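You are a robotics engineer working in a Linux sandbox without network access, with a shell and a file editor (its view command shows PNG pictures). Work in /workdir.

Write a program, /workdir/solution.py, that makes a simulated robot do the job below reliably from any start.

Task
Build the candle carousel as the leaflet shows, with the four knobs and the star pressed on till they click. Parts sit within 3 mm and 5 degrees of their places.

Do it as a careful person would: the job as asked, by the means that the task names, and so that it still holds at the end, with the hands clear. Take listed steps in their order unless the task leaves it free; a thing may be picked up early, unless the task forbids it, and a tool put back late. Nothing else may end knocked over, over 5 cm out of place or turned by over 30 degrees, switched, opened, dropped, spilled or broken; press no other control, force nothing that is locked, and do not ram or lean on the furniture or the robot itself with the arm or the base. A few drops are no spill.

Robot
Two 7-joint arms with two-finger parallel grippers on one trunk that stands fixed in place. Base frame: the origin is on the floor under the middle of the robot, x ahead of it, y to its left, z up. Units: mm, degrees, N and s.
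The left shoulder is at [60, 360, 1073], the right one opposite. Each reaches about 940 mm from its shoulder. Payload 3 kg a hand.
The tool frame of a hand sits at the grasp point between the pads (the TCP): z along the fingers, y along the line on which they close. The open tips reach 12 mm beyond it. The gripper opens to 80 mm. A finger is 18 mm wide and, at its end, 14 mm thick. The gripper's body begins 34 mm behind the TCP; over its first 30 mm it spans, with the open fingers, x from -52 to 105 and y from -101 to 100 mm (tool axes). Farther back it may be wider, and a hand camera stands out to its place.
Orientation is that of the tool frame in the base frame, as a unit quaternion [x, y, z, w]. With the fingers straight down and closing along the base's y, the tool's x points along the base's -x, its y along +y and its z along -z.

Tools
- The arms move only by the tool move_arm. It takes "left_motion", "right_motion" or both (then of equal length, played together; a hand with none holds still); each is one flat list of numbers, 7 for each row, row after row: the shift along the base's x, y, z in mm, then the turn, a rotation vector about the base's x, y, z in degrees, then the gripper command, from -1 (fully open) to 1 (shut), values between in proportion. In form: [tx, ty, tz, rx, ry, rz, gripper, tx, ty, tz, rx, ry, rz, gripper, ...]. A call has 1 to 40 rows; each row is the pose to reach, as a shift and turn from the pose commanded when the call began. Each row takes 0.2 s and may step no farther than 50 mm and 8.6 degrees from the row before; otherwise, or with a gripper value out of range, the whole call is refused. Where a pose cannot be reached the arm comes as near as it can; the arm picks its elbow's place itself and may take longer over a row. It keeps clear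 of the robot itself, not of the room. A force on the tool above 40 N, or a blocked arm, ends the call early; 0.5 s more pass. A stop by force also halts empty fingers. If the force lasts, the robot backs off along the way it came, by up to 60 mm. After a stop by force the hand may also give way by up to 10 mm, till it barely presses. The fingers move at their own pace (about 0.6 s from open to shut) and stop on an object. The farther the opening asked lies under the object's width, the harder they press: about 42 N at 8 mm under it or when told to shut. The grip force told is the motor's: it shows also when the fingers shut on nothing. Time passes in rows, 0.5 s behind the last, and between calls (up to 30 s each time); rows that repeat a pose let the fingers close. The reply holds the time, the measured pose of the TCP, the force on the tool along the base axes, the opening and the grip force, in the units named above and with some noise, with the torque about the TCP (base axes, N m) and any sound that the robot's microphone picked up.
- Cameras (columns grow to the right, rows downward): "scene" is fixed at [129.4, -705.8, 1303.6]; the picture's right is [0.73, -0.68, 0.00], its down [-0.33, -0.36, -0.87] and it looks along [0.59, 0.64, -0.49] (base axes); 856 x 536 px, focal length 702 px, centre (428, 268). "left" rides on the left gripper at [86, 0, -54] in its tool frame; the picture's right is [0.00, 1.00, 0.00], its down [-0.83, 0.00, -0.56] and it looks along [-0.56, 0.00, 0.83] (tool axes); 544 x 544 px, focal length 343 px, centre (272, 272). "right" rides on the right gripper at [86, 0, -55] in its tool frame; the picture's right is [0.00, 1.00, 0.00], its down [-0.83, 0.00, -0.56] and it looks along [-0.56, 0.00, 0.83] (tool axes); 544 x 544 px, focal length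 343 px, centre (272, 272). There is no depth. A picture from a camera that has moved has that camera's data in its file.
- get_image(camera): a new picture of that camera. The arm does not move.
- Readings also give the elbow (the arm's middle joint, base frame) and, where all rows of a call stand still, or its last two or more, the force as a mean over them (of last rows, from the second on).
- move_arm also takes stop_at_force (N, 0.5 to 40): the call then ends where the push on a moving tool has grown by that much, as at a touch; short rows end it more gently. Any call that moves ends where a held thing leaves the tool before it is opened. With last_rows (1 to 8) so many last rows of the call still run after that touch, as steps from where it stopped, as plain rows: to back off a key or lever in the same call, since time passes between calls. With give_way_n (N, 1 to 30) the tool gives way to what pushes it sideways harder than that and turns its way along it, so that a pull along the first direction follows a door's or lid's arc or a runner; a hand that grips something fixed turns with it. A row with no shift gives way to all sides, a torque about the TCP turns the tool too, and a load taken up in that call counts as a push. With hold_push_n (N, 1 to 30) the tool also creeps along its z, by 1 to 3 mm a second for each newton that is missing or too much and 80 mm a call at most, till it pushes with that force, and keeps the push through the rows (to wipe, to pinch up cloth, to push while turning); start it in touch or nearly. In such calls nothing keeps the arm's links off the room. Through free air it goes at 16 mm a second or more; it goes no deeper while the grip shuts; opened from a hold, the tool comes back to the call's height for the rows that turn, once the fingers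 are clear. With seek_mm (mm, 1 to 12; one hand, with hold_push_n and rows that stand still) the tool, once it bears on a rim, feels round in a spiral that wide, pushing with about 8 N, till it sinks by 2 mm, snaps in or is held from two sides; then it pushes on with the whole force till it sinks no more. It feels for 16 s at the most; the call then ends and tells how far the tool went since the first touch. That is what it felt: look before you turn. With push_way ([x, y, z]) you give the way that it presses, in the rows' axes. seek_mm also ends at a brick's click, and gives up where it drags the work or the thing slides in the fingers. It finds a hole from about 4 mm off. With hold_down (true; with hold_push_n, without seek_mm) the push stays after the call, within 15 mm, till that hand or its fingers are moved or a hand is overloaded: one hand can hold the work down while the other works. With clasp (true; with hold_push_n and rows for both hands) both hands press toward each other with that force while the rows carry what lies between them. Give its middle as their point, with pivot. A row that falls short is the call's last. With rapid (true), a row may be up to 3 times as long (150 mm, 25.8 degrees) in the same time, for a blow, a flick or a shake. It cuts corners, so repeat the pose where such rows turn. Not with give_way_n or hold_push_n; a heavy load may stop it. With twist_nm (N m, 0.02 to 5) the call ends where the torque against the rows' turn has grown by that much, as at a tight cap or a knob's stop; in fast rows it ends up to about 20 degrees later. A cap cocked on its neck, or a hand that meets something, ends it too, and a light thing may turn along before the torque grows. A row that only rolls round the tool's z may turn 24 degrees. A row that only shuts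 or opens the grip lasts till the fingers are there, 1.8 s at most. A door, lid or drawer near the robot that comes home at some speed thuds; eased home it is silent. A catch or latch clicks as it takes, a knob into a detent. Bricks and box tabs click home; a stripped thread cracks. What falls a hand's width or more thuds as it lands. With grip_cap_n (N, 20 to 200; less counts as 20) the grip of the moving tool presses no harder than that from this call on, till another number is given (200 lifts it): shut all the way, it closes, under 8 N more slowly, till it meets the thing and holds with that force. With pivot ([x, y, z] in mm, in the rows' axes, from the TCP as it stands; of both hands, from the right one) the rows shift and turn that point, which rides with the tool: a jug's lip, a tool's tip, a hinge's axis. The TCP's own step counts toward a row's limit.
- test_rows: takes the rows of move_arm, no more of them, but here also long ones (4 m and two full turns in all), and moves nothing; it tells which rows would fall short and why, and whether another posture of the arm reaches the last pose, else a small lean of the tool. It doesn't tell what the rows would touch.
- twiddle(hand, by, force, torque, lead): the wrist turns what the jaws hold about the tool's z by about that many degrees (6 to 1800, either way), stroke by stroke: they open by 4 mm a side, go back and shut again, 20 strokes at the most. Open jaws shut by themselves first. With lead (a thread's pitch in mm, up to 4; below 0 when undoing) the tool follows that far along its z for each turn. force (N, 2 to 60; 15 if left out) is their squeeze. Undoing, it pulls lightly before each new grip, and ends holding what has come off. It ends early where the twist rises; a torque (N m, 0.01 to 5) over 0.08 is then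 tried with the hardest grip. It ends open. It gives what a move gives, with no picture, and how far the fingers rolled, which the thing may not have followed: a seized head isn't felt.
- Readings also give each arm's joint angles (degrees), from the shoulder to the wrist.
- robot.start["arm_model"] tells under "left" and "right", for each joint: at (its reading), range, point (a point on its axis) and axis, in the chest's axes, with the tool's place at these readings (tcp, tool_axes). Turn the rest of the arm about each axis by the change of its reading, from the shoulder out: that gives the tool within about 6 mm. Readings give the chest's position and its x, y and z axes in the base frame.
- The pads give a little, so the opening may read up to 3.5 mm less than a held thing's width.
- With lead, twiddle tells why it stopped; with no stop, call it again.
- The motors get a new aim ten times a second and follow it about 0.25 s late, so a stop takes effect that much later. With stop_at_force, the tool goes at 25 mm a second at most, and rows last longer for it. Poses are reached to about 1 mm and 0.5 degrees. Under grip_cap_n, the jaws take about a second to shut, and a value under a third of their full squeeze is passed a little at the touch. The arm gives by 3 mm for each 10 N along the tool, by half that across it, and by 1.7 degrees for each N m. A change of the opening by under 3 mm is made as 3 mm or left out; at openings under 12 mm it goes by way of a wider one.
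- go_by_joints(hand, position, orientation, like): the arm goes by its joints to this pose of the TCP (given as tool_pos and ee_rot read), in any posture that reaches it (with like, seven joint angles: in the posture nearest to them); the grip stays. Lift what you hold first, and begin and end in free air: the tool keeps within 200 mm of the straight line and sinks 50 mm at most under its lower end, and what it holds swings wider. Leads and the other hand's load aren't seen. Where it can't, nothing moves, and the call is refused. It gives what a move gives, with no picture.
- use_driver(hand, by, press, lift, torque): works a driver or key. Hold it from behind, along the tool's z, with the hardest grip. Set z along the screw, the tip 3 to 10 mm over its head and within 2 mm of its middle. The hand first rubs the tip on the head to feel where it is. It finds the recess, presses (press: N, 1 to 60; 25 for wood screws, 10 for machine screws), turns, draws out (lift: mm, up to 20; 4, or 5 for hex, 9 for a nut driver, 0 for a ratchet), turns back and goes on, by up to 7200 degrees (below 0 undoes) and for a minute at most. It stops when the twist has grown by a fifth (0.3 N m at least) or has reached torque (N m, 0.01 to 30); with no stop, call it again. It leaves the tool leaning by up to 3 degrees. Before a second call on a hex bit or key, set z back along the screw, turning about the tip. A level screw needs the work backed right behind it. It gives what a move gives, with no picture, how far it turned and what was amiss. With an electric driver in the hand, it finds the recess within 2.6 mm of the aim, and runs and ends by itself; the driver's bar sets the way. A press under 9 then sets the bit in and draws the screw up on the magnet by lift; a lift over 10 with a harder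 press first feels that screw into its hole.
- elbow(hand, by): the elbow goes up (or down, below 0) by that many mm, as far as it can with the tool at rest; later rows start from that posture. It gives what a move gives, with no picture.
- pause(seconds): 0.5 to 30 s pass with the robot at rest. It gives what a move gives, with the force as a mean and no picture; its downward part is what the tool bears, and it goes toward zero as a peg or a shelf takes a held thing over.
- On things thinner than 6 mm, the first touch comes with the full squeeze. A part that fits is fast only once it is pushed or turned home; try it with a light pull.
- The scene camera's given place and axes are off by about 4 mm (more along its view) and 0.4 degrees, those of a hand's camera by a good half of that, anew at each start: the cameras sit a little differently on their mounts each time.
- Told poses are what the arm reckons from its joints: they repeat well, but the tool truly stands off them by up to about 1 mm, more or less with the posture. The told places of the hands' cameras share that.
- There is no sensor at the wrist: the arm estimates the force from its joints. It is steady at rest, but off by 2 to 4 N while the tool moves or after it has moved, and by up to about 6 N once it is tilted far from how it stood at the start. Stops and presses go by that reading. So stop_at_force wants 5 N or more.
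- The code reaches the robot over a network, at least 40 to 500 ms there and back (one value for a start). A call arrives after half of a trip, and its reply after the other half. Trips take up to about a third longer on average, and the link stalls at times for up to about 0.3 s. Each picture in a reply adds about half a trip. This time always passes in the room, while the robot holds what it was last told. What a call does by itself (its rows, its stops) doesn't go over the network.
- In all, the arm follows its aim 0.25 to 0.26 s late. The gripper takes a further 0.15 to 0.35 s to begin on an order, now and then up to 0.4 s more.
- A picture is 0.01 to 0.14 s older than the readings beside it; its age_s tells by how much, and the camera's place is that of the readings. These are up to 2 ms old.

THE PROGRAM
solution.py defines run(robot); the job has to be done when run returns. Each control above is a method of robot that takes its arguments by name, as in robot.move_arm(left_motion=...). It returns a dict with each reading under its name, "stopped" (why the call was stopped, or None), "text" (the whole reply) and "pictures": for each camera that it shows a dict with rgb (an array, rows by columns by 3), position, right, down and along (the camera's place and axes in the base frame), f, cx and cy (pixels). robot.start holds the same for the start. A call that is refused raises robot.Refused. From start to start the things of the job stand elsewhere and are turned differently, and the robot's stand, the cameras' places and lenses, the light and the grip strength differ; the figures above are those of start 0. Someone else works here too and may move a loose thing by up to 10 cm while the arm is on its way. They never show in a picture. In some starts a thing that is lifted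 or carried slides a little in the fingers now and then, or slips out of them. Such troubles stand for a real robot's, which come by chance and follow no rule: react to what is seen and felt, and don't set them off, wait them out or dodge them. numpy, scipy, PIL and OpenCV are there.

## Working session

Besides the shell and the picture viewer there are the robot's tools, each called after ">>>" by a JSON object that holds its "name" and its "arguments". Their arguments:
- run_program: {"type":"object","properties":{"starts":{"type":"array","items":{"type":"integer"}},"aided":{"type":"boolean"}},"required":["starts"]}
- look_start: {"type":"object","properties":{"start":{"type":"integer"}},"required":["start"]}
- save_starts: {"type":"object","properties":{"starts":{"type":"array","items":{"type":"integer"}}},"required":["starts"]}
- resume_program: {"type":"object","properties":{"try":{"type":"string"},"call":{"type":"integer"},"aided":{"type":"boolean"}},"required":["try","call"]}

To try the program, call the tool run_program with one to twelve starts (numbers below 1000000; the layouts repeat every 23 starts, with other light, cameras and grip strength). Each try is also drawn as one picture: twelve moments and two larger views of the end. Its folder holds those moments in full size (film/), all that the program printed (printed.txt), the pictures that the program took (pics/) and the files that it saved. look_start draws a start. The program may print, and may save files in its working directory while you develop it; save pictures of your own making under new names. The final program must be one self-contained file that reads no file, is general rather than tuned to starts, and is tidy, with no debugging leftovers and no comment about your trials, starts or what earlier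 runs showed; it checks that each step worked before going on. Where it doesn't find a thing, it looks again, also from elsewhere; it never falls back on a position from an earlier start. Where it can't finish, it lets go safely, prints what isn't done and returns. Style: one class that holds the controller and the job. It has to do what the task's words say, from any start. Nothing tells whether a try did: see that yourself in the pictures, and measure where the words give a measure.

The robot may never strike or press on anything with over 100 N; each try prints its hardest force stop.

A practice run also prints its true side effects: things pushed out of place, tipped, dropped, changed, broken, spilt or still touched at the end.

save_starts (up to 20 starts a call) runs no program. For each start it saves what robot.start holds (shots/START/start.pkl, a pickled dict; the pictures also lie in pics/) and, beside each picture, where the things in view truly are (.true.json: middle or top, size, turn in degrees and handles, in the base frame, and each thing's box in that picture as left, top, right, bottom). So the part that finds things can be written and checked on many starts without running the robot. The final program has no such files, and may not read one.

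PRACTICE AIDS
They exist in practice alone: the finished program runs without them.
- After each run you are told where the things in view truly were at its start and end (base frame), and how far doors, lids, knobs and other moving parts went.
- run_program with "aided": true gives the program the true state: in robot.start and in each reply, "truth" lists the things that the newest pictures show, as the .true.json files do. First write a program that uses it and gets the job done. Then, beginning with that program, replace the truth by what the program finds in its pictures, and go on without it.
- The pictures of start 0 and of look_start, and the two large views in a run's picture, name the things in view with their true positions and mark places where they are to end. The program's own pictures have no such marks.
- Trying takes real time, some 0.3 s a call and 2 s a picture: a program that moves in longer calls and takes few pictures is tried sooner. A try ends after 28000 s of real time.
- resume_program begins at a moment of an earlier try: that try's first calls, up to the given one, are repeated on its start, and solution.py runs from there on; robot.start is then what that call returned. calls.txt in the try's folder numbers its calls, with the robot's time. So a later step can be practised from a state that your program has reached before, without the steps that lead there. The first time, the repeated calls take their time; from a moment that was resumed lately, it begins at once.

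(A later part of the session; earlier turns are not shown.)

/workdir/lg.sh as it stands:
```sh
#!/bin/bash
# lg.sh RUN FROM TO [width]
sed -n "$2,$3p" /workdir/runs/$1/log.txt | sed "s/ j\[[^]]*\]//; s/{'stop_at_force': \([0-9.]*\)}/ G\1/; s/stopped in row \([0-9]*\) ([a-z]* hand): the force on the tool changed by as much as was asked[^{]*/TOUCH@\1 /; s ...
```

```bash
cd /workdir && cat src/f_room.py; cat ana.py t21.py
```

```text
# ---------------------------------------------------------------- the table as a map of heights

MAP_LOW, MAP_STEP, MAP_SIZE = np.array([400.0, -780.0]), 1.5, np.array([500, 1100])


def cells(points):
    """Row and column in the map."""
    index = np.clip(np.round((points[..., :2] - MAP_LOW) / MAP_STEP).astype(np.int32), 0, MAP_SIZE - 1)
    return index[..., 1], index[..., 0]


def disc(radius):
    return cv2.getStructuringElement(cv2.MORPH_ELLIPSE, (2 * int(radius / MAP_STEP) + 1,) * 2)


def depth_in(mask):
    return np.minimum(cv2.distanceTransform(mask.astype(np.uint8), cv2.DIST_L2, 5), 200) * MAP_STEP


def place_of(rows, columns):
    return MAP_LOW + MAP_STEP * np.stack([columns, rows], -1)


def read_table(views, before):
    """The heights of mats, risers and leaflet, where mats and table lie bare, and the area of the table.
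    The leaflet is read only once, before parts that are put up in front of it can hide it."""
    def level(colour, height, least=0.5):
        return (colour_volume(views, (), colour, (*MAP_LOW, height), (*MAP_SIZE, 1), MAP_STEP)[0] > least).astype(np.uint8)

    def large(mask, area=15000):
        outlines = cv2.findContours(mask, cv2.RETR_EXTERNAL, cv2.CHAIN_APPROX_SIMPLE)[0]
        return [outline for outline in outlines if cv2.contourArea(outline) * MAP_STEP ** 2 > area]

    blue = cv2.morphologyEx(level("blue", TABLE + MAT), cv2.MORPH_OPEN, disc(4))
    wood = cv2.morphologyEx(level("table", TABLE, 0.4), cv2.MORPH_OPEN, disc(6))
    mats, table = np.zeros_like(blue), np.zeros_like(blue)
    for outline in large(cv2.morphologyEx(blue, cv2.MORPH_CLOSE, disc(16))):
        cv2.fillConvexPoly(mats, np.round(cv2.boxPoints(cv2.minAreaRect(outline))).astype(np.int32), 1)
    for outline in large(cv2.morphologyEx(wood | mats, cv2.MORPH_CLOSE, disc(8))):
        cv2.fillConvexPoly(table, cv2.convexHull(outline), 1)
    risers = cv2.morphologyEx(level("table", TABLE + 2 * MAT) * (depth_in(mats) > 6), cv2.MORPH_OPEN, disc(3))
    risers = cv2.drawContours(np.zeros_like(mats), large(risers, 480), -1, 1, cv2.FILLED)
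    floor = TABLE + MAT * (mats + cv2.dilate(risers, disc(2)))

    white = cv2.morphologyEx(level("white", TABLE + 2), cv2.MORPH_OPEN, disc(4))
    white[:, :cells(np.array([860.0, 0.0]))[1]] = 0
    behind = np.cumsum(np.maximum.accumulate(cv2.dilate(white, np.ones((21, 3), np.uint8)), axis=1), axis=1)
    leaflet = TABLE + np.minimum(2.2 * MAP_STEP * behind, 210)
    leaflet = leaflet if before.leaflet is None else before.leaflet
    return Record(floor=np.maximum(floor, leaflet).astype(np.float32), leaflet=leaflet, table=table > 0,
                  bare=np.where(mats, blue, wood * (depth_in(1 - mats) > 4)) > 0)


def height_map(floor, placed):
    """The floor with (shape, pose) pairs on it. What overhangs counts as solid down to the floor."""
    top = floor.copy()
    for shape, where in placed:
        points = apply(where, np.vstack([shape.skin, shape.point]))
        np.maximum.at(top, cells(points), points[:, 2].astype(np.float32))
    return cv2.morphologyEx(top, cv2.MORPH_CLOSE, np.ones((7, 7), np.uint8))


def free_spots(bare, top, radius, near, most):
    """Places on bare mat or table with room for a part, spread out, the nearest first."""
    rows, columns = np.nonzero(depth_in(bare) > radius + 12)
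    places, spots = np.column_stack([place_of(rows, columns), top[rows, columns]]), []
    while len(places) and len(spots) < most:
        spots.append(places[np.linalg.norm(places[:, :2] - near, axis=1).argmin()])
        places = places[np.linalg.norm(places - spots[-1], axis=1) > 45]
    return spots


# ---------------------------------------------------------------- room and reach for the hand

def frustum(near, far, step):
    """Points on a block between two rectangles (x from, x to, y from, y to, z), without its far face."""
    near, far, points = np.array(near, float), np.array(far, float), []
    for share in np.linspace(0, 1, int(abs(far[4] - near[4]) / step) + 2):
        x0, x1, y0, y1, z = near + share * (far - near)
        xs, ys = (np.linspace(a, b, int((b - a) / step) + 2) for a, b in ((x0, x1), (y0, y1)))
        points += [(x, y, z) for x in xs for y in ys if not share or x in (xs[0], xs[-1]) or y in (ys[0], ys[-1])]
    return np.array(points)


@lru_cache(None)
def hand_points(opening):
    """Points on the fingers, the gripper's body, its camera and the wrist, in the tool frame."""
    finger = np.vstack([frustum((-10, 10, 0, 14, 12), (-10, 10, 0, 15, -7), 4),
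                        frustum((-10, 10, 7, 15, -7), (-11, 11, 7, 27, -33), 5)]) + (0, opening / 2, 0)
    wrist = [(*radius * toward(a)[:2], z) for z, radius in zip(range(-100, -260, -14), [46] * 4 + [60] * 8)
             for a in range(0, 360, 12)]
    return np.vstack([finger, finger * (1, -1, 1), wrist,
                      frustum((-22, 22, -101, 101, -33), (-33, 33, -103, 103, -100), 7),
                      frustum((-53, -22, -16, 16, -45), (-53, -22, -16, 16, -90), 6),
                      frustum((70, 90, -22, 22, -43), (70, 106, -22, 22, -58), 6),
                      frustum((26, 106, -22, 22, -58), (26, 100, -22, 22, -90), 7)]).astype(np.float32)


def spread(tools, points):
    """The points at each of many poses."""
    tools = np.asarray(tools, np.float32)
    return points.astype(np.float32) @ tools[:, :3, :3].transpose(0, 2, 1) + tools[:, None, :3, 3]


def room_over(top):
    """A height map with, for levels 3 mm apart, the sideways gap (in quarter mm) to whatever stands higher."""
    return Record(top=top, gaps=np.array([cv2.convertScaleAbs(depth_in(top <= TABLE + 1 + 3 * k), alpha=4) for k in range(75)]))


def side_room(room, tools, points):
    """For each tool pose, the gap between the points and whatever stands higher than they do."""
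    world = spread(tools, points)
    rows, columns = cells(world)
    above = (world[..., 2] - room.top[rows, columns]).min(1) > 0.6
    levels = np.clip(np.ceil((world[..., 2] - TABLE - 1) / 3).astype(np.int32), 0, len(room.gaps) - 1)
    return above * (room.gaps[levels, rows, columns].min(1) / 4 - 1)


def hand_turn(azimuth, tilt):
    """The fingers point along the azimuth, tilted from straight down; above 0 the camera is underneath."""
    return pose(turn=(0, 0, azimuth)) @ pose(turn=(0, -tilt, 0)) @ DOWN


def wrist_of(shoulder, tools):
    """For tool poses: how far the wrist is from the shoulder, and how far the hand is twisted outward."""
    x, z, place = tools[..., :3, 0], tools[..., :3, 2], tools[..., :3, 3] - shoulder
    flange = place - 207 * z
    stretch = np.linalg.norm(flange - 88 * unit(flange - (flange * z).sum(-1, keepdims=True) * z), axis=-1)
    level = x + x[..., 2:] / (1.001 - z[..., 2:]) * (z - UP)
    twist = np.degrees(np.arctan2(-level[..., 1], -level[..., 0]) - np.arctan2(flange[..., 1], flange[..., 0]))
    return stretch, wrap(-np.sign(shoulder[1]) * twist - 45) + 45


def strain(shoulder, tools):
    """How awkward tool poses are for an arm: 0 at ease, infinite out of its reach."""
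    stretch, twist = wrist_of(shoulder, tools)
    outward = (tools[..., :2, 2] * unit(tools[..., :2, 3] - shoulder[:2])).sum(-1)
    cost = (np.maximum(stretch - 675, 0) / 20) ** 2 + (np.maximum(abs(twist - 20) - 30, 0) / 110) ** 2
    cost += 4 * (1 + tools[..., 2, 2])
    return np.where((stretch < 712) & (abs(twist - 45) < 150) & (outward < 0.68) & (tools[..., 2, 2] < -0.15), cost, np.inf)


def effort(shoulders, room, tools, opening):
    """For each arm and tool pose, how awkward and how tight it is."""
    cost = np.array([strain(shoulder, tools) for shoulder in shoulders])
    gap = np.where(np.isfinite(cost).any(0), np.inf, 0)
    for points in (hand_points(opening)[::9], hand_points(opening)):
        live = gap > 1.5
        if live.any():
            gap[live] = side_room(room, tools[live], points)
    return cost + np.where(gap > 1.5, (np.maximum(11 - gap, 0) / 5) ** 2, np.inf)


def between(a, b, step, turn_step=7.5):
    """Poses on the straight way from a to b, without a."""
    turn = turn_of(b[:3, :3] @ a[:3, :3].T)
    count = int(max(length(b[:3, 3] - a[:3, 3]) / step, length(turn) / turn_step)) + 1
    return [pose(a[:3, 3] + share * (b[:3, 3] - a[:3, 3]), pose(turn=share * turn)[:3, :3] @ a[:3, :3])
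            for share in np.arange(1, count + 1) / count]


def swept(shoulder, a, b):
    """Poses from a to b that twist the hand the way round that the wrist allows."""
    leans = [swing(-UP, end[:3, 2]) for end in (a, b)]
    first, last = (heading(-(pose(turn=-lean) @ end)[:3, 0]) for lean, end in zip(leans, (a, b)))
    twist = -np.sign(shoulder[1]) * (wrist_of(shoulder, b)[1] - wrist_of(shoulder, a)[1])
    twist += wrap(last - first - twist)
    count = int(max(length(b[:3, 3] - a[:3, 3]) / 30, (abs(twist) + length(leans[1] - leans[0])) / 7.5)) + 1
    return [pose(a[:3, 3] + share * (b[:3, 3] - a[:3, 3]), leans[0] + share * (leans[1] - leans[0]))
            @ hand_turn(first + share * twist, 0) for share in np.linspace(0, 1, count + 1)]


def lifts(top, tools, points, margin=14.0):
    """How far each tool pose has to rise for the points to pass over everything."""
    world = spread(tools, points)
    return np.maximum((cv2.dilate(top, disc(margin + 4))[cells(world)] - world[..., 2]).max(1) + margin, 0)


def route(shoulder, top, a, b, points):
    """A way from a that first rises, then sinks, and passes over everything. It ends over b if b is not in the clear."""
    tools = np.array(swept(shoulder, a, b))
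    need = lifts(top, tools, points) + tools[:, 2, 3]
    end = pose((*b[:2, 3], need[-1]), b[:3, :3])
    need = ndimage.maximum_filter1d(need, 3)
    tools[:, 2, 3] = np.minimum(np.maximum.accumulate(need), np.maximum.accumulate(need[::-1])[::-1])
    stops = [a, tools[0], *tools, tools[-1], end]
    return [tool for here, there in zip(stops, stops[1:]) for tool in between(here, there, 36, 7.6)]


def outlooks(shoulders, top, point):
    """An arm, and two poses from which its camera sees a point well from different sides."""
    tools = np.array([pose(point) @ hand_turn(azimuth, tilt) @ pose((0, 0, -65))
                      for azimuth, tilt in product(range(0, 360, 15), (-20, 0, 12, 24, 36))])
    rise = lifts(top, tools, hand_points(80))
    tools[:, 2, 3] += rise
    eyes = (tools @ CAMERA)[:, :3, 3] - point
    sight = point + unit(eyes)[:, None] * np.arange(30, 150, 4.0)[:, None]
    blocked = (cv2.dilate(top, disc(7))[cells(sight)] > sight[..., 2]).any(1)
    cost = np.array([strain(shoulder, tools) for shoulder in shoulders]) + rise / 25 + 5 * blocked
    pairs = cost[:, :, None] + cost[:, None] + np.where(unit(eyes) @ unit(eyes).T < 0.8, 0, 20)
    arm, first, second = np.unravel_index(pairs.argmin(), pairs.shape)
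    return arm, tools[[first, second]]


# ---------------------------------------------------------------- choosing grasps

TILTS = (-45, -32, -20, -10, 0, 10, 18, 25, 30, 34)


@lru_cache(None)
def turns_about(count):
    return np.array([standing((0, 0, 0), 360 * k / count) for k in range(count)])


def grasp_styles(kind, where):
    """The ways to hold a part as it rests: the tool in the part's frame, and the turns of the part that suit it too."""
    this, tipped = PARTS[kind], angle(where[:3, 2], UP)
    upright = tipped < 45 or not this.lying
    hold = this.upright if upright else this.lying
    rolled = heading(where[2]) - 90 if this.period else 0
    frame = pose(hold.at) if upright else standing(hold.at, rolled) @ pose(turn=(-tipped, 0, 0))
    styles = []
    for azimuth, tilt, dip in product(hold.azimuths, TILTS, hold.dips):
        turn = hand_turn(azimuth, tilt)
        rise = 12 * abs(turn[2, 2]) + 10 * abs(turn[2, 0]) - dip
        grasp = frame @ shifted(turn, rise * (UP if upright else turn[:3, 2] / turn[2, 2]))
        for gap in (8.0, 4.5):
            opening = int(hold.width + 2 * gap)
            if distance(this.shape, apply(grasp, hand_points(opening))).min() > 0.7:
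                styles.append(Record(grasp=grasp, width=hold.width, opening=opening, turns=turns_about(hold.turns),
                                     cost=(gap < 8) + 0.3 * (hold.dips[0] - dip)))
    return styles


def best_moves(kind, starts, goals, shoulders, room):
    """For each of some starts that rest alike, the cheapest move to one of the goals, each a (pose, price, note)."""
    best = [Record(cost=np.inf) for _ in starts]
    if not (starts and goals):
        return best
    ends, prices = np.array([goal[0] for goal in goals]), np.array([goal[1] for goal in goals])
    for style in grasp_styles(kind, starts[0]):
        turned = np.array(starts)[:, None] @ style.turns
        picks = effort(shoulders, room, turned.reshape(-1, 4, 4) @ style.grasp, style.opening).reshape(-1, *turned.shape[:2])
        if not np.isfinite(picks).any():
            continue
        puts = effort(shoulders, room, ends @ style.grasp, style.opening) + prices
        for arm, i in np.ndindex(picks.shape[:2]):
            cost = style.cost + picks[arm, i].min() + puts[arm].min()
            if cost < best[i].cost:
                goal, _, seat = goals[puts[arm].argmin()]
                best[i] = Record(cost=cost, arm=arm, style=style, start=turned[i, picks[arm, i].argmin()], goal=goal, seat=seat)
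    return best


def set_downs(kind, rests, onward, leans, turns):
    """Goals for setting a part down on its way, priced by the onward move. It may be let go leaning a little."""
    shape = PARTS[kind].shape
    return [(shifted(rest @ turn @ resting(shape, lean), drop * UP), move.cost + 4 + lean / 10 + drop / 2, None)
            for rest, move in zip(rests, onward) if move.cost < np.inf
            for turn, lean, drop in product(turns_about(turns), leans, (0, 3.5))]


def parking(kind, spots):
    """Goals for setting a part aside, upright if it can be."""
    this, free = PARTS[kind], [Record(cost=0)] * len(spots)
    return (set_downs(kind, [standing(spot) for spot in spots], free, {0, this.topples}, 24)
            + set_downs(kind, [standing(spot) for spot in spots[::2]], free, {this.tilts[len(this.tilts) // 2]}, 12))


def plan(kind, start, goals, spots, shoulders, room):
    """The next move for a part: to one of the goals, or else to a spot from which it gets there more easily."""
    def best(ends):
        return best_moves(kind, [start], ends, shoulders, room)[0]

    this, move = PARTS[kind], best(goals)
    if move.cost > 7 and this.topples is not None:
        rests = [standing(spot) for spot in spots]
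        stands = set_downs(kind, rests, best_moves(kind, rests, goals, shoulders, room), {0, this.topples / 2, this.topples}, 24)
        move, goals = min(move, best(stands), key=lambda option: option.cost), goals + stands[::5]
    if move.cost == np.inf and this.lying:
        rests = [standing(spot, yaw) @ resting(this.shape, this.tilts[len(this.tilts) // 2]) for spot in spots[::3] for yaw in range(0, 360, 30)]
        move = best(set_downs(kind, rests, best_moves(kind, rests, goals, shoulders, room), {0}, 1))
    return move
import os
os.environ['OMP_NUM_THREADS']='1'; os.environ['OPENBLAS_NUM_THREADS']='1'
from dv import *
import lib, time, sys, glob
from harness import ps as _ps
def ps(p): return _ps(lib,p)
NAMES={'carousel base':'base','steel spindle':'spindle','white turntable':'turntable','fir tree':'tree','turned pillar':'pillar','red cross brace':'brace','little red candle':'candle','fan wheel':'fan','pillar knob':'knob'}
def records(run):
    f=open(f'/workdir/runs/{run}/views.pkl','rb'); out=[]
    while True:
        try: out.append(pickle.load(f))
        except Exception: return out
def mk(d):
    p=dict(d['pic'],rgb=cv2.imdecode(d['png'],1)); v=make_view(p,d['pose'],d['tool'],d['w']); add_colours(v,d['balance']); v.d=d; return v
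def load(run):
    R=records(run); return Record(raw=[r[1] for r in R if r[0]=='view'],stocks=[r[1:] for r in R if r[0]=='stock'])
def offline(things,ground):
    c=Carousel.__new__(Carousel); c.shoulders=[np.array([60,360,1073.]),np.array([60,-360,1073.])]
    c.things=[Record(kind=k,pose=p.copy(),seat=s) for k,p,s in things]; c.ground=ground; c.doubted=[]
    c.holders=[(PARTS[t.kind].holder,pose(t.pose[:3,3])) for t in c.things if PARTS[t.kind].holder and t.seat is None]
    return c
def showmap(top,extra=None):
    im=cv2.applyColorMap((np.clip((top-735)/200,0,1)**.5*255).astype(np.uint8),cv2.COLORMAP_TURBO)
    if extra is not None: im[~extra]//=2
    return im[120:1000,50:480].transpose(1,0,2)[::-1,::-1,::-1].copy()
def overlay(d,size=544):
    v=mk(d); items=[(PARTS[k].shape,p) for k,p,s in d['things']]
    if d['held']: items.append((PARTS[d['held'][0]].shape,d['tool']@d['held'][1]))
    im=v.rgb.copy()
    for i,(sh,w) in enumerate(items):
        e=visible_edges(sh,w,v,items[:i]+items[i+1:],most=300)
        for q in project(v,apply(w,sh.point[e.index])): im[int(round(q[1])),int(round(q[0]))]=(0,255,255)
    return im
from ana import *
def tl(T): return '%d/%d'%(round(angle(T[:3,2],-UP)*np.sign(-T[2,0]+1e-6)),round(heading(-T[:3,0])))
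def dry(c,pull=True):
    base=c.things[0]
    rows,_=cells(base.pose[:3,3]+np.outer(np.arange(-60,61,20),(0,1,0)))
    front=place_of(rows,c.ground.table[rows].argmax(1))[:,0].max()
    p=base.pose[0,3]-max(front+108,640); print('base',base.pose[:2,3].round(),'pull',round(p))
    if pull and p>0: base.pose=shifted(base.pose,(-p,0,0))
    for kind in list(PARTS)[1:]:
        out=''; t=time.time()
        for n in range(12):
            if not c.free_seats(kind): break
            loose=[x for x in c.all_of(kind) if x.seat is None]
            if not loose: out+=' MISSING'; break
            ms=[c.plan_for(x,c.seat_goals(kind)) for x in loose]; i=int(np.argmin([m.cost for m in ms])); m=ms[i]; x=loose[i]
            if m.cost==np.inf: out+=' NOWAY '+ps(x.pose); x.seat=c.free_seats(kind)[0]; x.pose=c.seat_pose(kind,x.seat); continue
            out+=' [%.1f %s %s>%s%s]'%(m.cost,'LR'[m.arm],tl(m.start@m.style.grasp),tl(m.goal@m.style.grasp),'' if m.seat is not None else ' via(%d,%d,t%d)'%(*m.goal[:2,3],angle(m.goal[:3,2],UP)))
            x.pose,x.seat=m.goal,m.seat
            if m.seat is None and m.goal[2,2]>0.7: x.pose=standing((*m.goal[:2,3],c.ground.floor[cells(m.goal[:3,3])]),heading(m.goal[:3,0]))
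        print(' ',kind,'%.0fs'%(time.time()-t),out,flush=True)
if __name__=='__main__':
    for r in sys.argv[1:]:
        D=load(r); c=offline(*D.stocks[0])
        for t in c.all_of('knob'): t.pose=standing((*apply(t.pose,PARTS['knob'].shape.middle)[:2],748))
        dry(c)
```

```bash
cd /workdir && ls runs/010_start2 runs/010_start8; grep -n "STATE\|!! advance\|!! take\|!! draw" runs/010_start2/log.txt | head -30; grep -n "STATE\|!! advance\|!! take\|!! draw" runs/010_start8/log.txt | head -40
```

```text
runs/010_start2:
__pycache__
calls.txt
film
film.png
lib_used.py
log.txt
pics
printed.txt
solution.py
states
views.pkl

runs/010_start8:
__pycache__
calls.txt
film
film.png
lib_used.py
log.txt
pics
printed.txt
solution.py
states
views.pkl
71:STATE call 45
132:STATE call 66
225:STATE call 89
334:!! advance: RuntimeError('the tree is not in its seat')
384:STATE call 170
535:!! advance: RuntimeError('the tree does not go on')
610:STATE call 264
760:!! advance: RuntimeError('the tree does not go on')
835:STATE call 357
986:!! advance: RuntimeError('the tree does not go on')
1062:STATE call 451
1212:!! advance: RuntimeError('the tree does not go on')
1286:STATE call 543
1366:!! advance: RuntimeError('the base is not where it was')
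1441:STATE call 621
1491:!! advance: RuntimeError('the base is not where it was')
1566:STATE call 694
1584:!! advance: RuntimeError('there is no way to take the tree')
1634:STATE call 753
1652:!! advance: RuntimeError('there is no way to take the tree')
1683:!! take_stock: LinAlgError('Singular matrix')
113:STATE call 62
187:STATE call 89
282:STATE call 114
394:!! advance: RuntimeError('the tree is not in its seat')
444:STATE call 199
596:!! advance: RuntimeError('the tree does not go on')
671:STATE call 294
821:!! advance: RuntimeError('the tree does not go on')
896:STATE call 387
1046:!! advance: RuntimeError('the tree does not go on')
1120:STATE call 479
1270:!! advance: RuntimeError('the tree does not go on')
1344:STATE call 571
1424:!! advance: RuntimeError('the base is not where it was')
1496:STATE call 648
1520:!! advance: RuntimeError('the left arm did not reach its pose')
1592:STATE call 720
1594:!! advance: RuntimeError('a tree cannot be found')
1640:STATE call 773
1642:!! advance: RuntimeError('a tree cannot be found')
1688:STATE call 827
1690:!! advance: RuntimeError('a tree cannot be found')
```

View /workdir/start0/pics/000_scene.png

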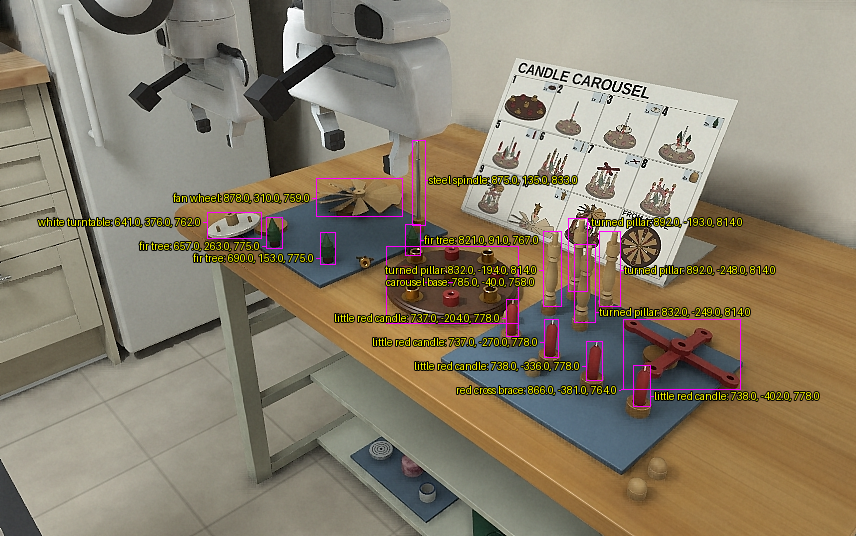

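```bash
cd /workdir && ./lg.sh 010_start2 20 336 200
```

```text
   stock brace(903.8 -304.1 746.9 | t5.7 az-1 yaw41.6) seat None
   stock spindle(824.3 235.5 751.7 | t0.1 az-148 yaw-0.0) seat None
   stock pillar(794.5 -163.9 751.0 | t0.4 az-152 yaw-0.0) seat None
   stock pillar(794.9 -108.8 751.0 | t0.5 az-157 yaw-0.0) seat None
   stock pillar(854.3 -164.2 751.3 | t0.2 az-159 yaw-0.0) seat None
   stock pillar(851.7 -108.4 745.0 | t1.6 az-18 yaw0.0) seat None
   stock candle(699.8 -251.2 750.2 | t1.0 az-169 yaw-0.0) seat None
   stock candle(699.4 -119.3 749.2 | t0.3 az122 yaw0.0) seat None
   stock candle(699.5 -317.5 749.4 | t0.4 az138 yaw0.0) seat None
   stock candle(699.4 -185.3 749.0 | t0.4 az160 yaw0.0) seat None
   stock tree(659.5 330.9 748.5 | t1.1 az146 yaw0.0) seat None
   stock tree(616.9 201.2 748.5 | t1.4 az171 yaw0.0) seat None
   stock tree(678.7 218.1 748.4 | t1.0 az163 yaw-0.0) seat None
   stock star(767.8 242.3 760.3 | t100.0 az118 yaw-153.4) seat None
   stock knob(619.7 -119.0 749.7 | t3.2 az-165 yaw-79.9) seat None
   stock knob(751.1 -116.9 749.9 | t3.4 az-13 yaw79.9) seat None
   stock knob(669.3 -255.9 750.1 | t3.2 az-79 yaw39.4) seat None
   stock knob(578.7 -210.1 740.3 | t0.9 az124 yaw0.0) seat None
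> draw_base_near   [90]
 > working_place   [90]
 < working_place [640.   48.  740.8]
 > clear_lane [640.   48.  740.8]  [90]
 > inspect base(713.0 48.6 740.8 | t0.1 az7 yaw-5.4)  [90]
  #27 82s r n22 d(-270.0 -420.1 60.2) -> [449.9, -449.7, 1050.2] F[0.1, -0.6, -0.6] w80.0  
  #28 87s l n23 d(262.7 -400.7 -226.2) -> [713.1, 48.2, 823.8] F[-1.4, 1.4, -0.6] w80.0  
    view 12 (712.8 47.9 823.9 | t179.5 az64 yaw90.3)
  #30 91s l n16 d(-0.1 0.4 0.0) -> [712.8, 49.0, 823.6] F[0.2, -0.1, -1.3] w80.0  
    view 13 (712.7 48.4 823.8 | t179.5 az-58 yaw164.6)
   = base(712.8 48.2 739.9 | t0.1 az24 yaw-5.3)
 > pick base(712.8 48.2 739.9 | t0.1 az24 yaw-5.3) [120]
  #32 96s l n13 d(0.1 -0.8 -24.2) -> [713.1, 47.9, 799.5] F[-0.9, 1.3, -1.6] w39.1  
    view 14 (712.8 47.6 800.0 | t179.7 az125 yaw106.8)
  #34 99s l n13 d(-0.5 0.5 -26.0) G7.0 -> [712.7, 49.1, 773.7] F[-1.3, 0.0, -1.3] w39.1  
  #35 100s l n3 d(0.0 0.0 0.0) -> [712.7, 49.2, 773.6] F[-1.0, 0.2, -1.4] w23.6  
  #36 102s l n2 d(0.0 0.0 1.5) -> [712.2, 49.4, 773.6] F[-1.0, -0.3, -5.5] w23.6  
  #37 107s l n22 d(-72.8 -0.2 0.0) G12 -> [640.2, 48.5, 774.3] F[0.5, 2.0, -3.9] w23.6  
  #38 108s l n3 d(0.0 0.0 -2.0) G7.0 -> [640.5, 48.4, 773.6] F[0.2, 1.9, 0.8] w23.6  
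  #39 111s l n3 d(0.0 0.0 0.0) -> [639.5, 49.0, 773.6] F[0.3, 2.3, 0.4] w38.8  
 < let_go base(640.4 48.4 740.6 | t0.1 az-37 yaw-95.6)
  #40 112s l n4 d(0.0 0.0 30.0) -> [640.0, 48.6, 803.4] F[0.5, 1.7, -1.3] w38.8  
 > inspect base(640.4 48.4 740.0 | t0.0 az-0 yaw-95.6)  [141]
  #41 117s l n22 d(-190.0 401.4 246.6) -> [449.5, 449.8, 1049.6] F[-1.0, -0.3, -1.2] w38.8  
  #42 123s r n25 d(190.3 498.4 -227.0) -> [640.6, 48.0, 823.5] F[1.1, -0.4, -1.3] w80.0  
    view 15 (640.3 47.9 823.3 | t179.9 az59 yaw-165.0)
  #44 127s r n16 d(-0.2 0.4 -0.5) -> [640.3, 48.7, 823.3] F[0.6, -0.2, -0.5] w80.0  
    view 16 (640.5 48.6 823.1 | t179.9 az-5 yaw-90.1)
   = base(640.1 47.6 740.0 | t0.0 az-42 yaw-95.3)
STATE call 45
> advance spindle  [153]
 > inspect spindle(824.3 235.5 751.7 | t0.1 az-148 yaw-0.0)  [153]
  #46 133s r n25 d(-190.3 -498.7 226.7) -> [449.4, -449.7, 1049.4] F[0.0, -1.4, -1.2] w80.0  
  #47 138s l n20 d(361.1 -214.4 -150.8) -> [810.6, 235.4, 898.6] F[-0.1, 0.4, -1.3] w80.0  
    view 17 (810.2 235.2 899.2 | t168.0 az-1 yaw179.9)
  #49 142s l n15 d(7.0 11.7 0.2) -> [817.7, 247.1, 899.1] F[-1.2, -1.8, -0.7] w80.0  
    view 18 (817.2 246.8 899.7 | t167.5 az-59 yaw120.0)
   = spindle(824.3 235.2 750.7 | t0.1 az6 yaw0.0)
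 < plan_for move[0.1 arm0 seat0 open21 pick(824.6 235.2 899.2 | t170.1 az-0 yaw-180.0) put(640.2 47.5 908.5 | t170.0 az-35 yaw144.7)]
 > pick spindle(824.3 235.2 750.7 | t0.1 az6 yaw0.0) [165]
  #51 146s l n15 d(6.9 -11.9 20.1) -> [824.7, 235.1, 919.3] F[-0.9, -0.2, -2.2] w21.4  
    view 19 (824.4 235.0 919.6 | t170.3 az0 yaw-180.0)
  #53 149s l n11 d(0.9 -0.0 -19.3) G7.0 -> [825.4, 235.4, 900.1] F[1.8, 0.2, -0.7] w21.4  
  #54 151s l n3 d(0.0 0.0 0.0) -> [825.5, 235.4, 900.3] F[1.4, 0.4, -0.4] w5.6  
  #55 153s l n6 d(0.0 0.0 22.0) -> [825.6, 235.1, 922.0] F[-0.1, -0.3, -1.2] w5.6  
 > insert left [175]
  #56 156s l n14 d(-185.4 -187.6 32.3) -> [640.0, 47.7, 954.5] F[0.1, 0.7, -1.6] w5.6  
  #57 157s l n1 d(0.2 -0.2 -2.0) G7.0 -> [640.0, 47.4, 952.2] F[0.3, 0.4, -0.9] w5.6  
    view 20 (639.4 47.2 952.6 | t170.0 az-34 yaw144.9)
  < measure_held True
  < measure_seat (640.2 47.5 759.1 | t0.1 az-45 yaw-95.4)
  #59 160s l n5 d(2.1 -1.3 -20.7) G7.0 -> [642.6, 46.7, 931.0] F[-1.0, 0.7, -2.3] w5.6  
  #60 165s l n23 d(-0.5 -0.6 -26.5) G7.0 -> [641.8, 45.9, 910.2] F[-1.8, 1.2, 1.0] w5.6 TOUCH@21 {'stopped in row 21 (left hand)': "the force on the tool changed by as much as was asked; the commanded
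  > press_home left (642.1 46.1 908.5 | t171.6 az-35 yaw144.7)  [191]
  #61 167s l n9 d(0.3 0.2 -9.5) G16.0 -> [642.7, 45.8, 910.2] F[-0.6, 2.1, 1.0] w5.6 TOUCH@9 {'stopped in row 9 (left hand)': "the force on the tool changed by as much as was asked; the commanded pose
  #62 170s l n11 d(-0.6 0.3 -11.9) G24.0 -> [643.1, 45.4, 910.1] F[-3.7, 4.1, 21.1] w5.6  
  #63 173s l n13 d(-1.0 0.7 -14.2) G32.0 -> [645.6, 43.1, 910.0] F[-1.9, 0.7, 0.9] w5.6 stopped in row 12 (left hand): the force on the tool passed its limit at 41 N (the readings are from after the s
  #64 175s l n3 d(0.0 0.0 0.0) -> [645.6, 43.2, 910.1] F[-1.1, 0.4, 0.1] w20.5  {}
   < let_go spindle(645.9 43.7 760.6 | t0.8 az161 yaw-35.5)
  #65 176s l n5 d(0.0 0.0 45.0) -> [645.4, 43.8, 954.6] F[-0.7, -0.7, -0.8] w20.5  {}
 > check_seat left  [206]
    view 21 (645.1 43.6 954.8 | t170.7 az-34 yaw144.5)
  > stands_at spindle(640.2 47.5 759.1 | t0.1 az-45 yaw-35.5) .  [206]
  < stands_at 0.3662231324168488
STATE call 66
> advance turntable  [207]
 > inspect turntable(584.8 437.8 751.9 | t13.3 az166 yaw100.8)  [207]
  #67 182s l n19 d(-63.5 394.7 -125.0) -> [582.0, 439.4, 829.7] F[-1.3, 1.1, -0.6] w79.4  {}
    view 22 (581.9 438.9 829.8 | t179.8 az36 yaw-150.0)
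  #69 186s l n16 d(-0.1 -0.9 -0.1) -> [582.6, 437.2, 829.4] F[-1.5, -0.2, -0.1] w79.4  {}
    view 23 (582.5 437.1 829.5 | t180.0 az-117 yaw135.0)
   = turntable(585.3 437.7 750.3 | t13.3 az166 yaw100.8)
 < plan_for move[2.1 arm0 seat0 open22 pick(574.0 471.3 769.4 | t138.6 az-64 yaw92.2) put(613.3 66.5 804.2 | t146.1 az-35 yaw144.6)]
 > pick turntable(585.3 437.7 750.3 | t13.3 az166 yaw100.8) [215]
  #71 191s l n16 d(-8.6 34.1 -40.0) -> [573.4, 472.1, 789.2] F[0.1, 2.0, -0.4] w21.7  {}
    view 24 (573.0 472.3 789.2 | t138.5 az-64 yaw92.3)
  #73 194s l n11 d(0.7 0.2 -19.5) G7.0 -> [574.1, 471.8, 770.1] F[1.0, 1.9, 0.1] w21.7  {}
  #74 196s l n3 d(0.0 0.0 0.0) -> [574.1, 472.0, 770.1] F[1.6, 1.1, 0.1] w4.7  {}
  #75 198s l n6 d(0.0 0.0 22.0) -> [574.1, 471.5, 792.0] F[0.0, 0.4, -3.0] w4.7  {}
 > insert left [226]
  #76 202s l n21 d(39.2 -405.0 184.2) -> [613.2, 67.2, 975.6] F[-0.2, 0.3, -2.1] w4.7  {}
  #77 203s l n1 d(0.1 -0.7 0.6) G7.0 -> [613.5, 65.9, 976.7] F[-0.4, 0.8, -2.3] w4.7  {}
    view 25 (613.0 65.9 977.0 | t146.2 az-36 yaw144.7)
  < measure_held True
  < measure_seat (639.7 47.6 781.0 | t0.6 az-34 yaw-95.3)
  #79 206s l n5 d(-0.5 0.2 -20.9) G7.0 -> [613.2, 66.4, 955.8] F[-0.7, 0.1, -2.8] w4.7  {}
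  #80 215s l n40 d(-0.2 -0.3 -132.5) G7.0 -> [612.9, 66.5, 823.6] F[-2.1, 0.3, -1.3] w4.7  {}
  #81 219s l n19 d(0.1 -0.4 -22.8) G7.0 -> [612.4, 65.9, 804.0] F[-1.5, 0.3, -1.6] w4.7 TOUCH@19 {, 'stopped in row 19 (left hand)': "the force on the tool changed by as much as was asked; the command
  > press_home left (613.0 66.1 804.8 | t146.5 az-35 yaw144.5)  [256]
  #82 221s l n3 d(0.0 0.0 0.0) -> [612.4, 65.9, 804.0] F[-1.4, 0.2, -2.1] w21.7  {}
   < let_go turntable(639.1 47.6 780.0 | t0.8 az-32 yaw145.2)
  #83 222s l n5 d(0.0 0.0 45.0) -> [612.2, 65.7, 849.1] F[-2.0, 0.5, -1.9] w21.7  {}
 > check_seat left  [260]
    view 26 (611.5 65.5 849.6 | t146.8 az-35 yaw144.8)
  > stands_at turntable(640.6 47.0 780.1 | t0.1 az-39 yaw145.2) .  [260]
  < stands_at 2.380403842406963
  #85 228s l n23 d(-162.2 384.3 200.9) -> [450.4, 450.6, 1049.7] F[-0.1, -1.2, -0.5] w21.7  {}
  #86 234s r n23 d(180.7 459.9 -203.5) -> [630.5, 9.8, 845.7] F[-0.3, -0.5, 1.3] w80.0  {}
    view 27 (630.4 9.7 845.4 | t144.1 az75 yaw-105.1)
  #88 237s r n15 d(-23.1 18.1 0.0) -> [607.7, 28.3, 846.0] F[-1.0, -3.1, 1.1] w80.0  {}
    view 28 (607.1 28.1 846.1 | t143.9 az30 yaw-150.0)
  > stands_at turntable(640.6 47.0 780.1 | t0.1 az-39 yaw145.8) .  [273]
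  < stands_at 1.6612595472468001
STATE call 89
> advance tree  [275]
 < plan_for move[2.3 arm0 seat1 open41 pick(659.1 331.2 778.0 | t145.1 az-1 yaw-179.6) put(670.3 61.4 815.7 | t146.0 az-154 yaw26.0)]
 < plan_for move[1.8 arm1 seat0 open41 pick(616.1 201.3 778.0 | t145.1 az43 yaw-134.2) put(638.2 14.0 815.7 | t146.0 az86 yaw-94.1)]
 < plan_for move[2.5 arm0 seat1 open41 pick(678.2 218.3 778.0 | t145.9 az-104 yaw74.3) put(670.3 61.4 815.7 | t146.0 az-154 yaw26.0)]
 > inspect tree(616.9 201.2 748.5 | t1.4 az171 yaw0.0)  [276]
  #90 246s r n24 d(-157.7 -478.3 204.0) -> [449.9, -450.7, 1049.6] F[-1.1, -1.3, -0.7] w80.0  {}
  #91 251s l n18 d(166.0 -248.9 -209.3) -> [616.4, 201.0, 840.5] F[-1.2, 0.3, 0.3] w80.0  {}
    view 29 (616.5 200.5 840.7 | t179.8 az97 yaw179.9)
  #93 255s l n16 d(-0.1 0.3 0.0) -> [616.0, 201.3, 840.8] F[-0.1, 0.4, 0.9] w80.0  {}
    view 30 (616.1 200.9 841.0 | t179.7 az177 yaw105.0)
   = tree(617.4 200.7 746.6 | t1.6 az145 yaw0.0)
 < plan_for move[1.8 arm1 seat0 open41 pick(616.7 201.1 776.1 | t145.7 az43 yaw-133.9) put(638.2 14.0 815.7 | t146.0 az86 yaw-94.1)]
 > pick tree(617.4 200.7 746.6 | t1.6 az145 yaw0.0) [290]
  #95 260s l n18 d(-166.0 248.7 209.2) -> [450.3, 449.8, 1049.4] F[-0.7, -0.4, -1.2] w80.0  {}
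  #96 268s r n33 d(167.0 651.6 -253.8) -> [616.8, 201.1, 795.8] F[0.1, -3.0, 1.7] w40.9  {}
    view 31 (616.8 200.8 795.5 | t145.7 az43 yaw-134.3)
  #98 271s r n11 d(1.1 1.4 -19.6) G7.0 -> [618.4, 202.9, 776.5] F[0.6, -1.6, 1.5] w40.9  {}
  #99 272s r n3 d(0.0 0.0 0.0) -> [618.4, 202.8, 776.4] F[0.6, -2.4, 1.2] w23.6  {}
  #100 274s r n6 d(0.0 0.0 22.0) -> [617.9, 202.8, 798.5] F[0.5, -1.2, -0.8] w23.6  {}
 > insert right [304]
  #101 278s r n17 d(20.3 -188.8 182.4) -> [637.9, 13.6, 981.3] F[0.1, -0.3, 0.8] w23.6  {}
  #102 284s r n26 d(0.3 0.4 -126.6) G7.0 -> [638.3, 14.5, 853.8] F[0.3, -1.4, 0.7] w23.6  {}
    view 32 (638.1 14.2 853.5 | t145.7 az86 yaw-94.2)
  < measure_held True
  < measure_seat (637.9 11.8 788.0 | t0.3 az-104 yaw-94.2)
  #104 286s r n5 d(-0.7 -2.8 -19.0) G7.0 -> [637.6, 11.9, 835.4] F[0.2, -1.0, 1.1] w23.6  {}
  #105 289s r n19 d(0.0 -0.2 -22.6) G7.0 -> [638.3, 10.7, 824.7] F[1.4, -0.1, 1.5] w23.6 TOUCH@12 {, 'stopped in row 12 (right hand)': "the force on the tool changed by as much as was asked; the comma
  #106 290s r n2 d(0.0 0.0 10.0) -> [637.9, 11.7, 834.2] F[0.6, -2.1, 0.6] w23.6  {}
  #107 292s r n3 d(-0.3 -0.0 9.6) G7.0 -> [638.0, 11.8, 844.4] F[0.3, -0.6, 0.1] w23.6  {}
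    view 33 (637.7 11.3 843.9 | t146.0 az84 yaw-93.4)
  < measure_held True
  < measure_seat (637.9 12.8 788.0 | t0.2 az-125 yaw-94.0)
  #109 294s r n3 d(-0.5 1.1 -9.6) G7.0 -> [636.4, 12.3, 834.5] F[0.1, -0.2, 1.3] w23.6  {}
  #110 297s r n19 d(1.1 0.6 -21.7) G7.0 -> [637.6, 12.0, 825.1] F[0.7, -0.2, -0.3] w23.6 TOUCH@13 {, 'stopped in row 13 (right hand)': "the force on the tool changed by as much as was asked; the comma
  #111 300s r n2 d(0.0 0.0 0.0){'hold_push_n': 10, 'seek_mm': 4, 'push_way': [0, 0, -1]} -> [639.0, 12.9, 813.6] F[1.4, -0.4, 3.6] w23.6 stopped in row 2 (right hand): it sank and bears again, or is h
  > press_home right (637.5 12.9 816.8 | t146.2 az83 yaw-92.9)  [341]
  #112 301s r n3 d(0.0 0.0 0.0) -> [638.9, 12.8, 813.1] F[0.9, -1.3, 1.4] w41.5  {}
   < let_go tree(639.6 12.9 784.7 | t0.8 az-130 yaw86.2)
  #113 303s r n5 d(0.0 0.0 45.0) -> [638.2, 12.6, 857.8] F[0.2, -0.9, -0.5] w41.5  {}
 > check_seat right  [345]
    view 34 (638.1 12.1 857.3 | t145.6 az84 yaw-92.7)
  > stands_at tree(637.9 12.8 788.0 | t0.2 az-125 yaw86.2) .  [346]
  #115 305s r n7 d(-0.4 -26.3 16.5) -> [638.4, -13.2, 873.9] F[-0.8, -1.3, 1.2] w80.0  {}
    view 35 (638.4 -13.9 873.7 | t156.1 az89 yaw-89.9)
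  #117 309s r n14 d(-19.3 7.3 0.4) -> [618.9, -6.1, 874.7] F[-0.4, -0.5, -0.2] w80.0  {}
    view 36 (618.8 -6.6 874.6 | t155.9 az46 yaw-134.9)
  > stands_at tree(637.9 12.8 788.0 | t0.2 az-125 yaw86.2) .  [351]
!! check_seat: RuntimeError('the tree is not in its seat')
!! advance: RuntimeError('the tree is not in its seat')
> recover   [351]
> take_stock   [351]
```

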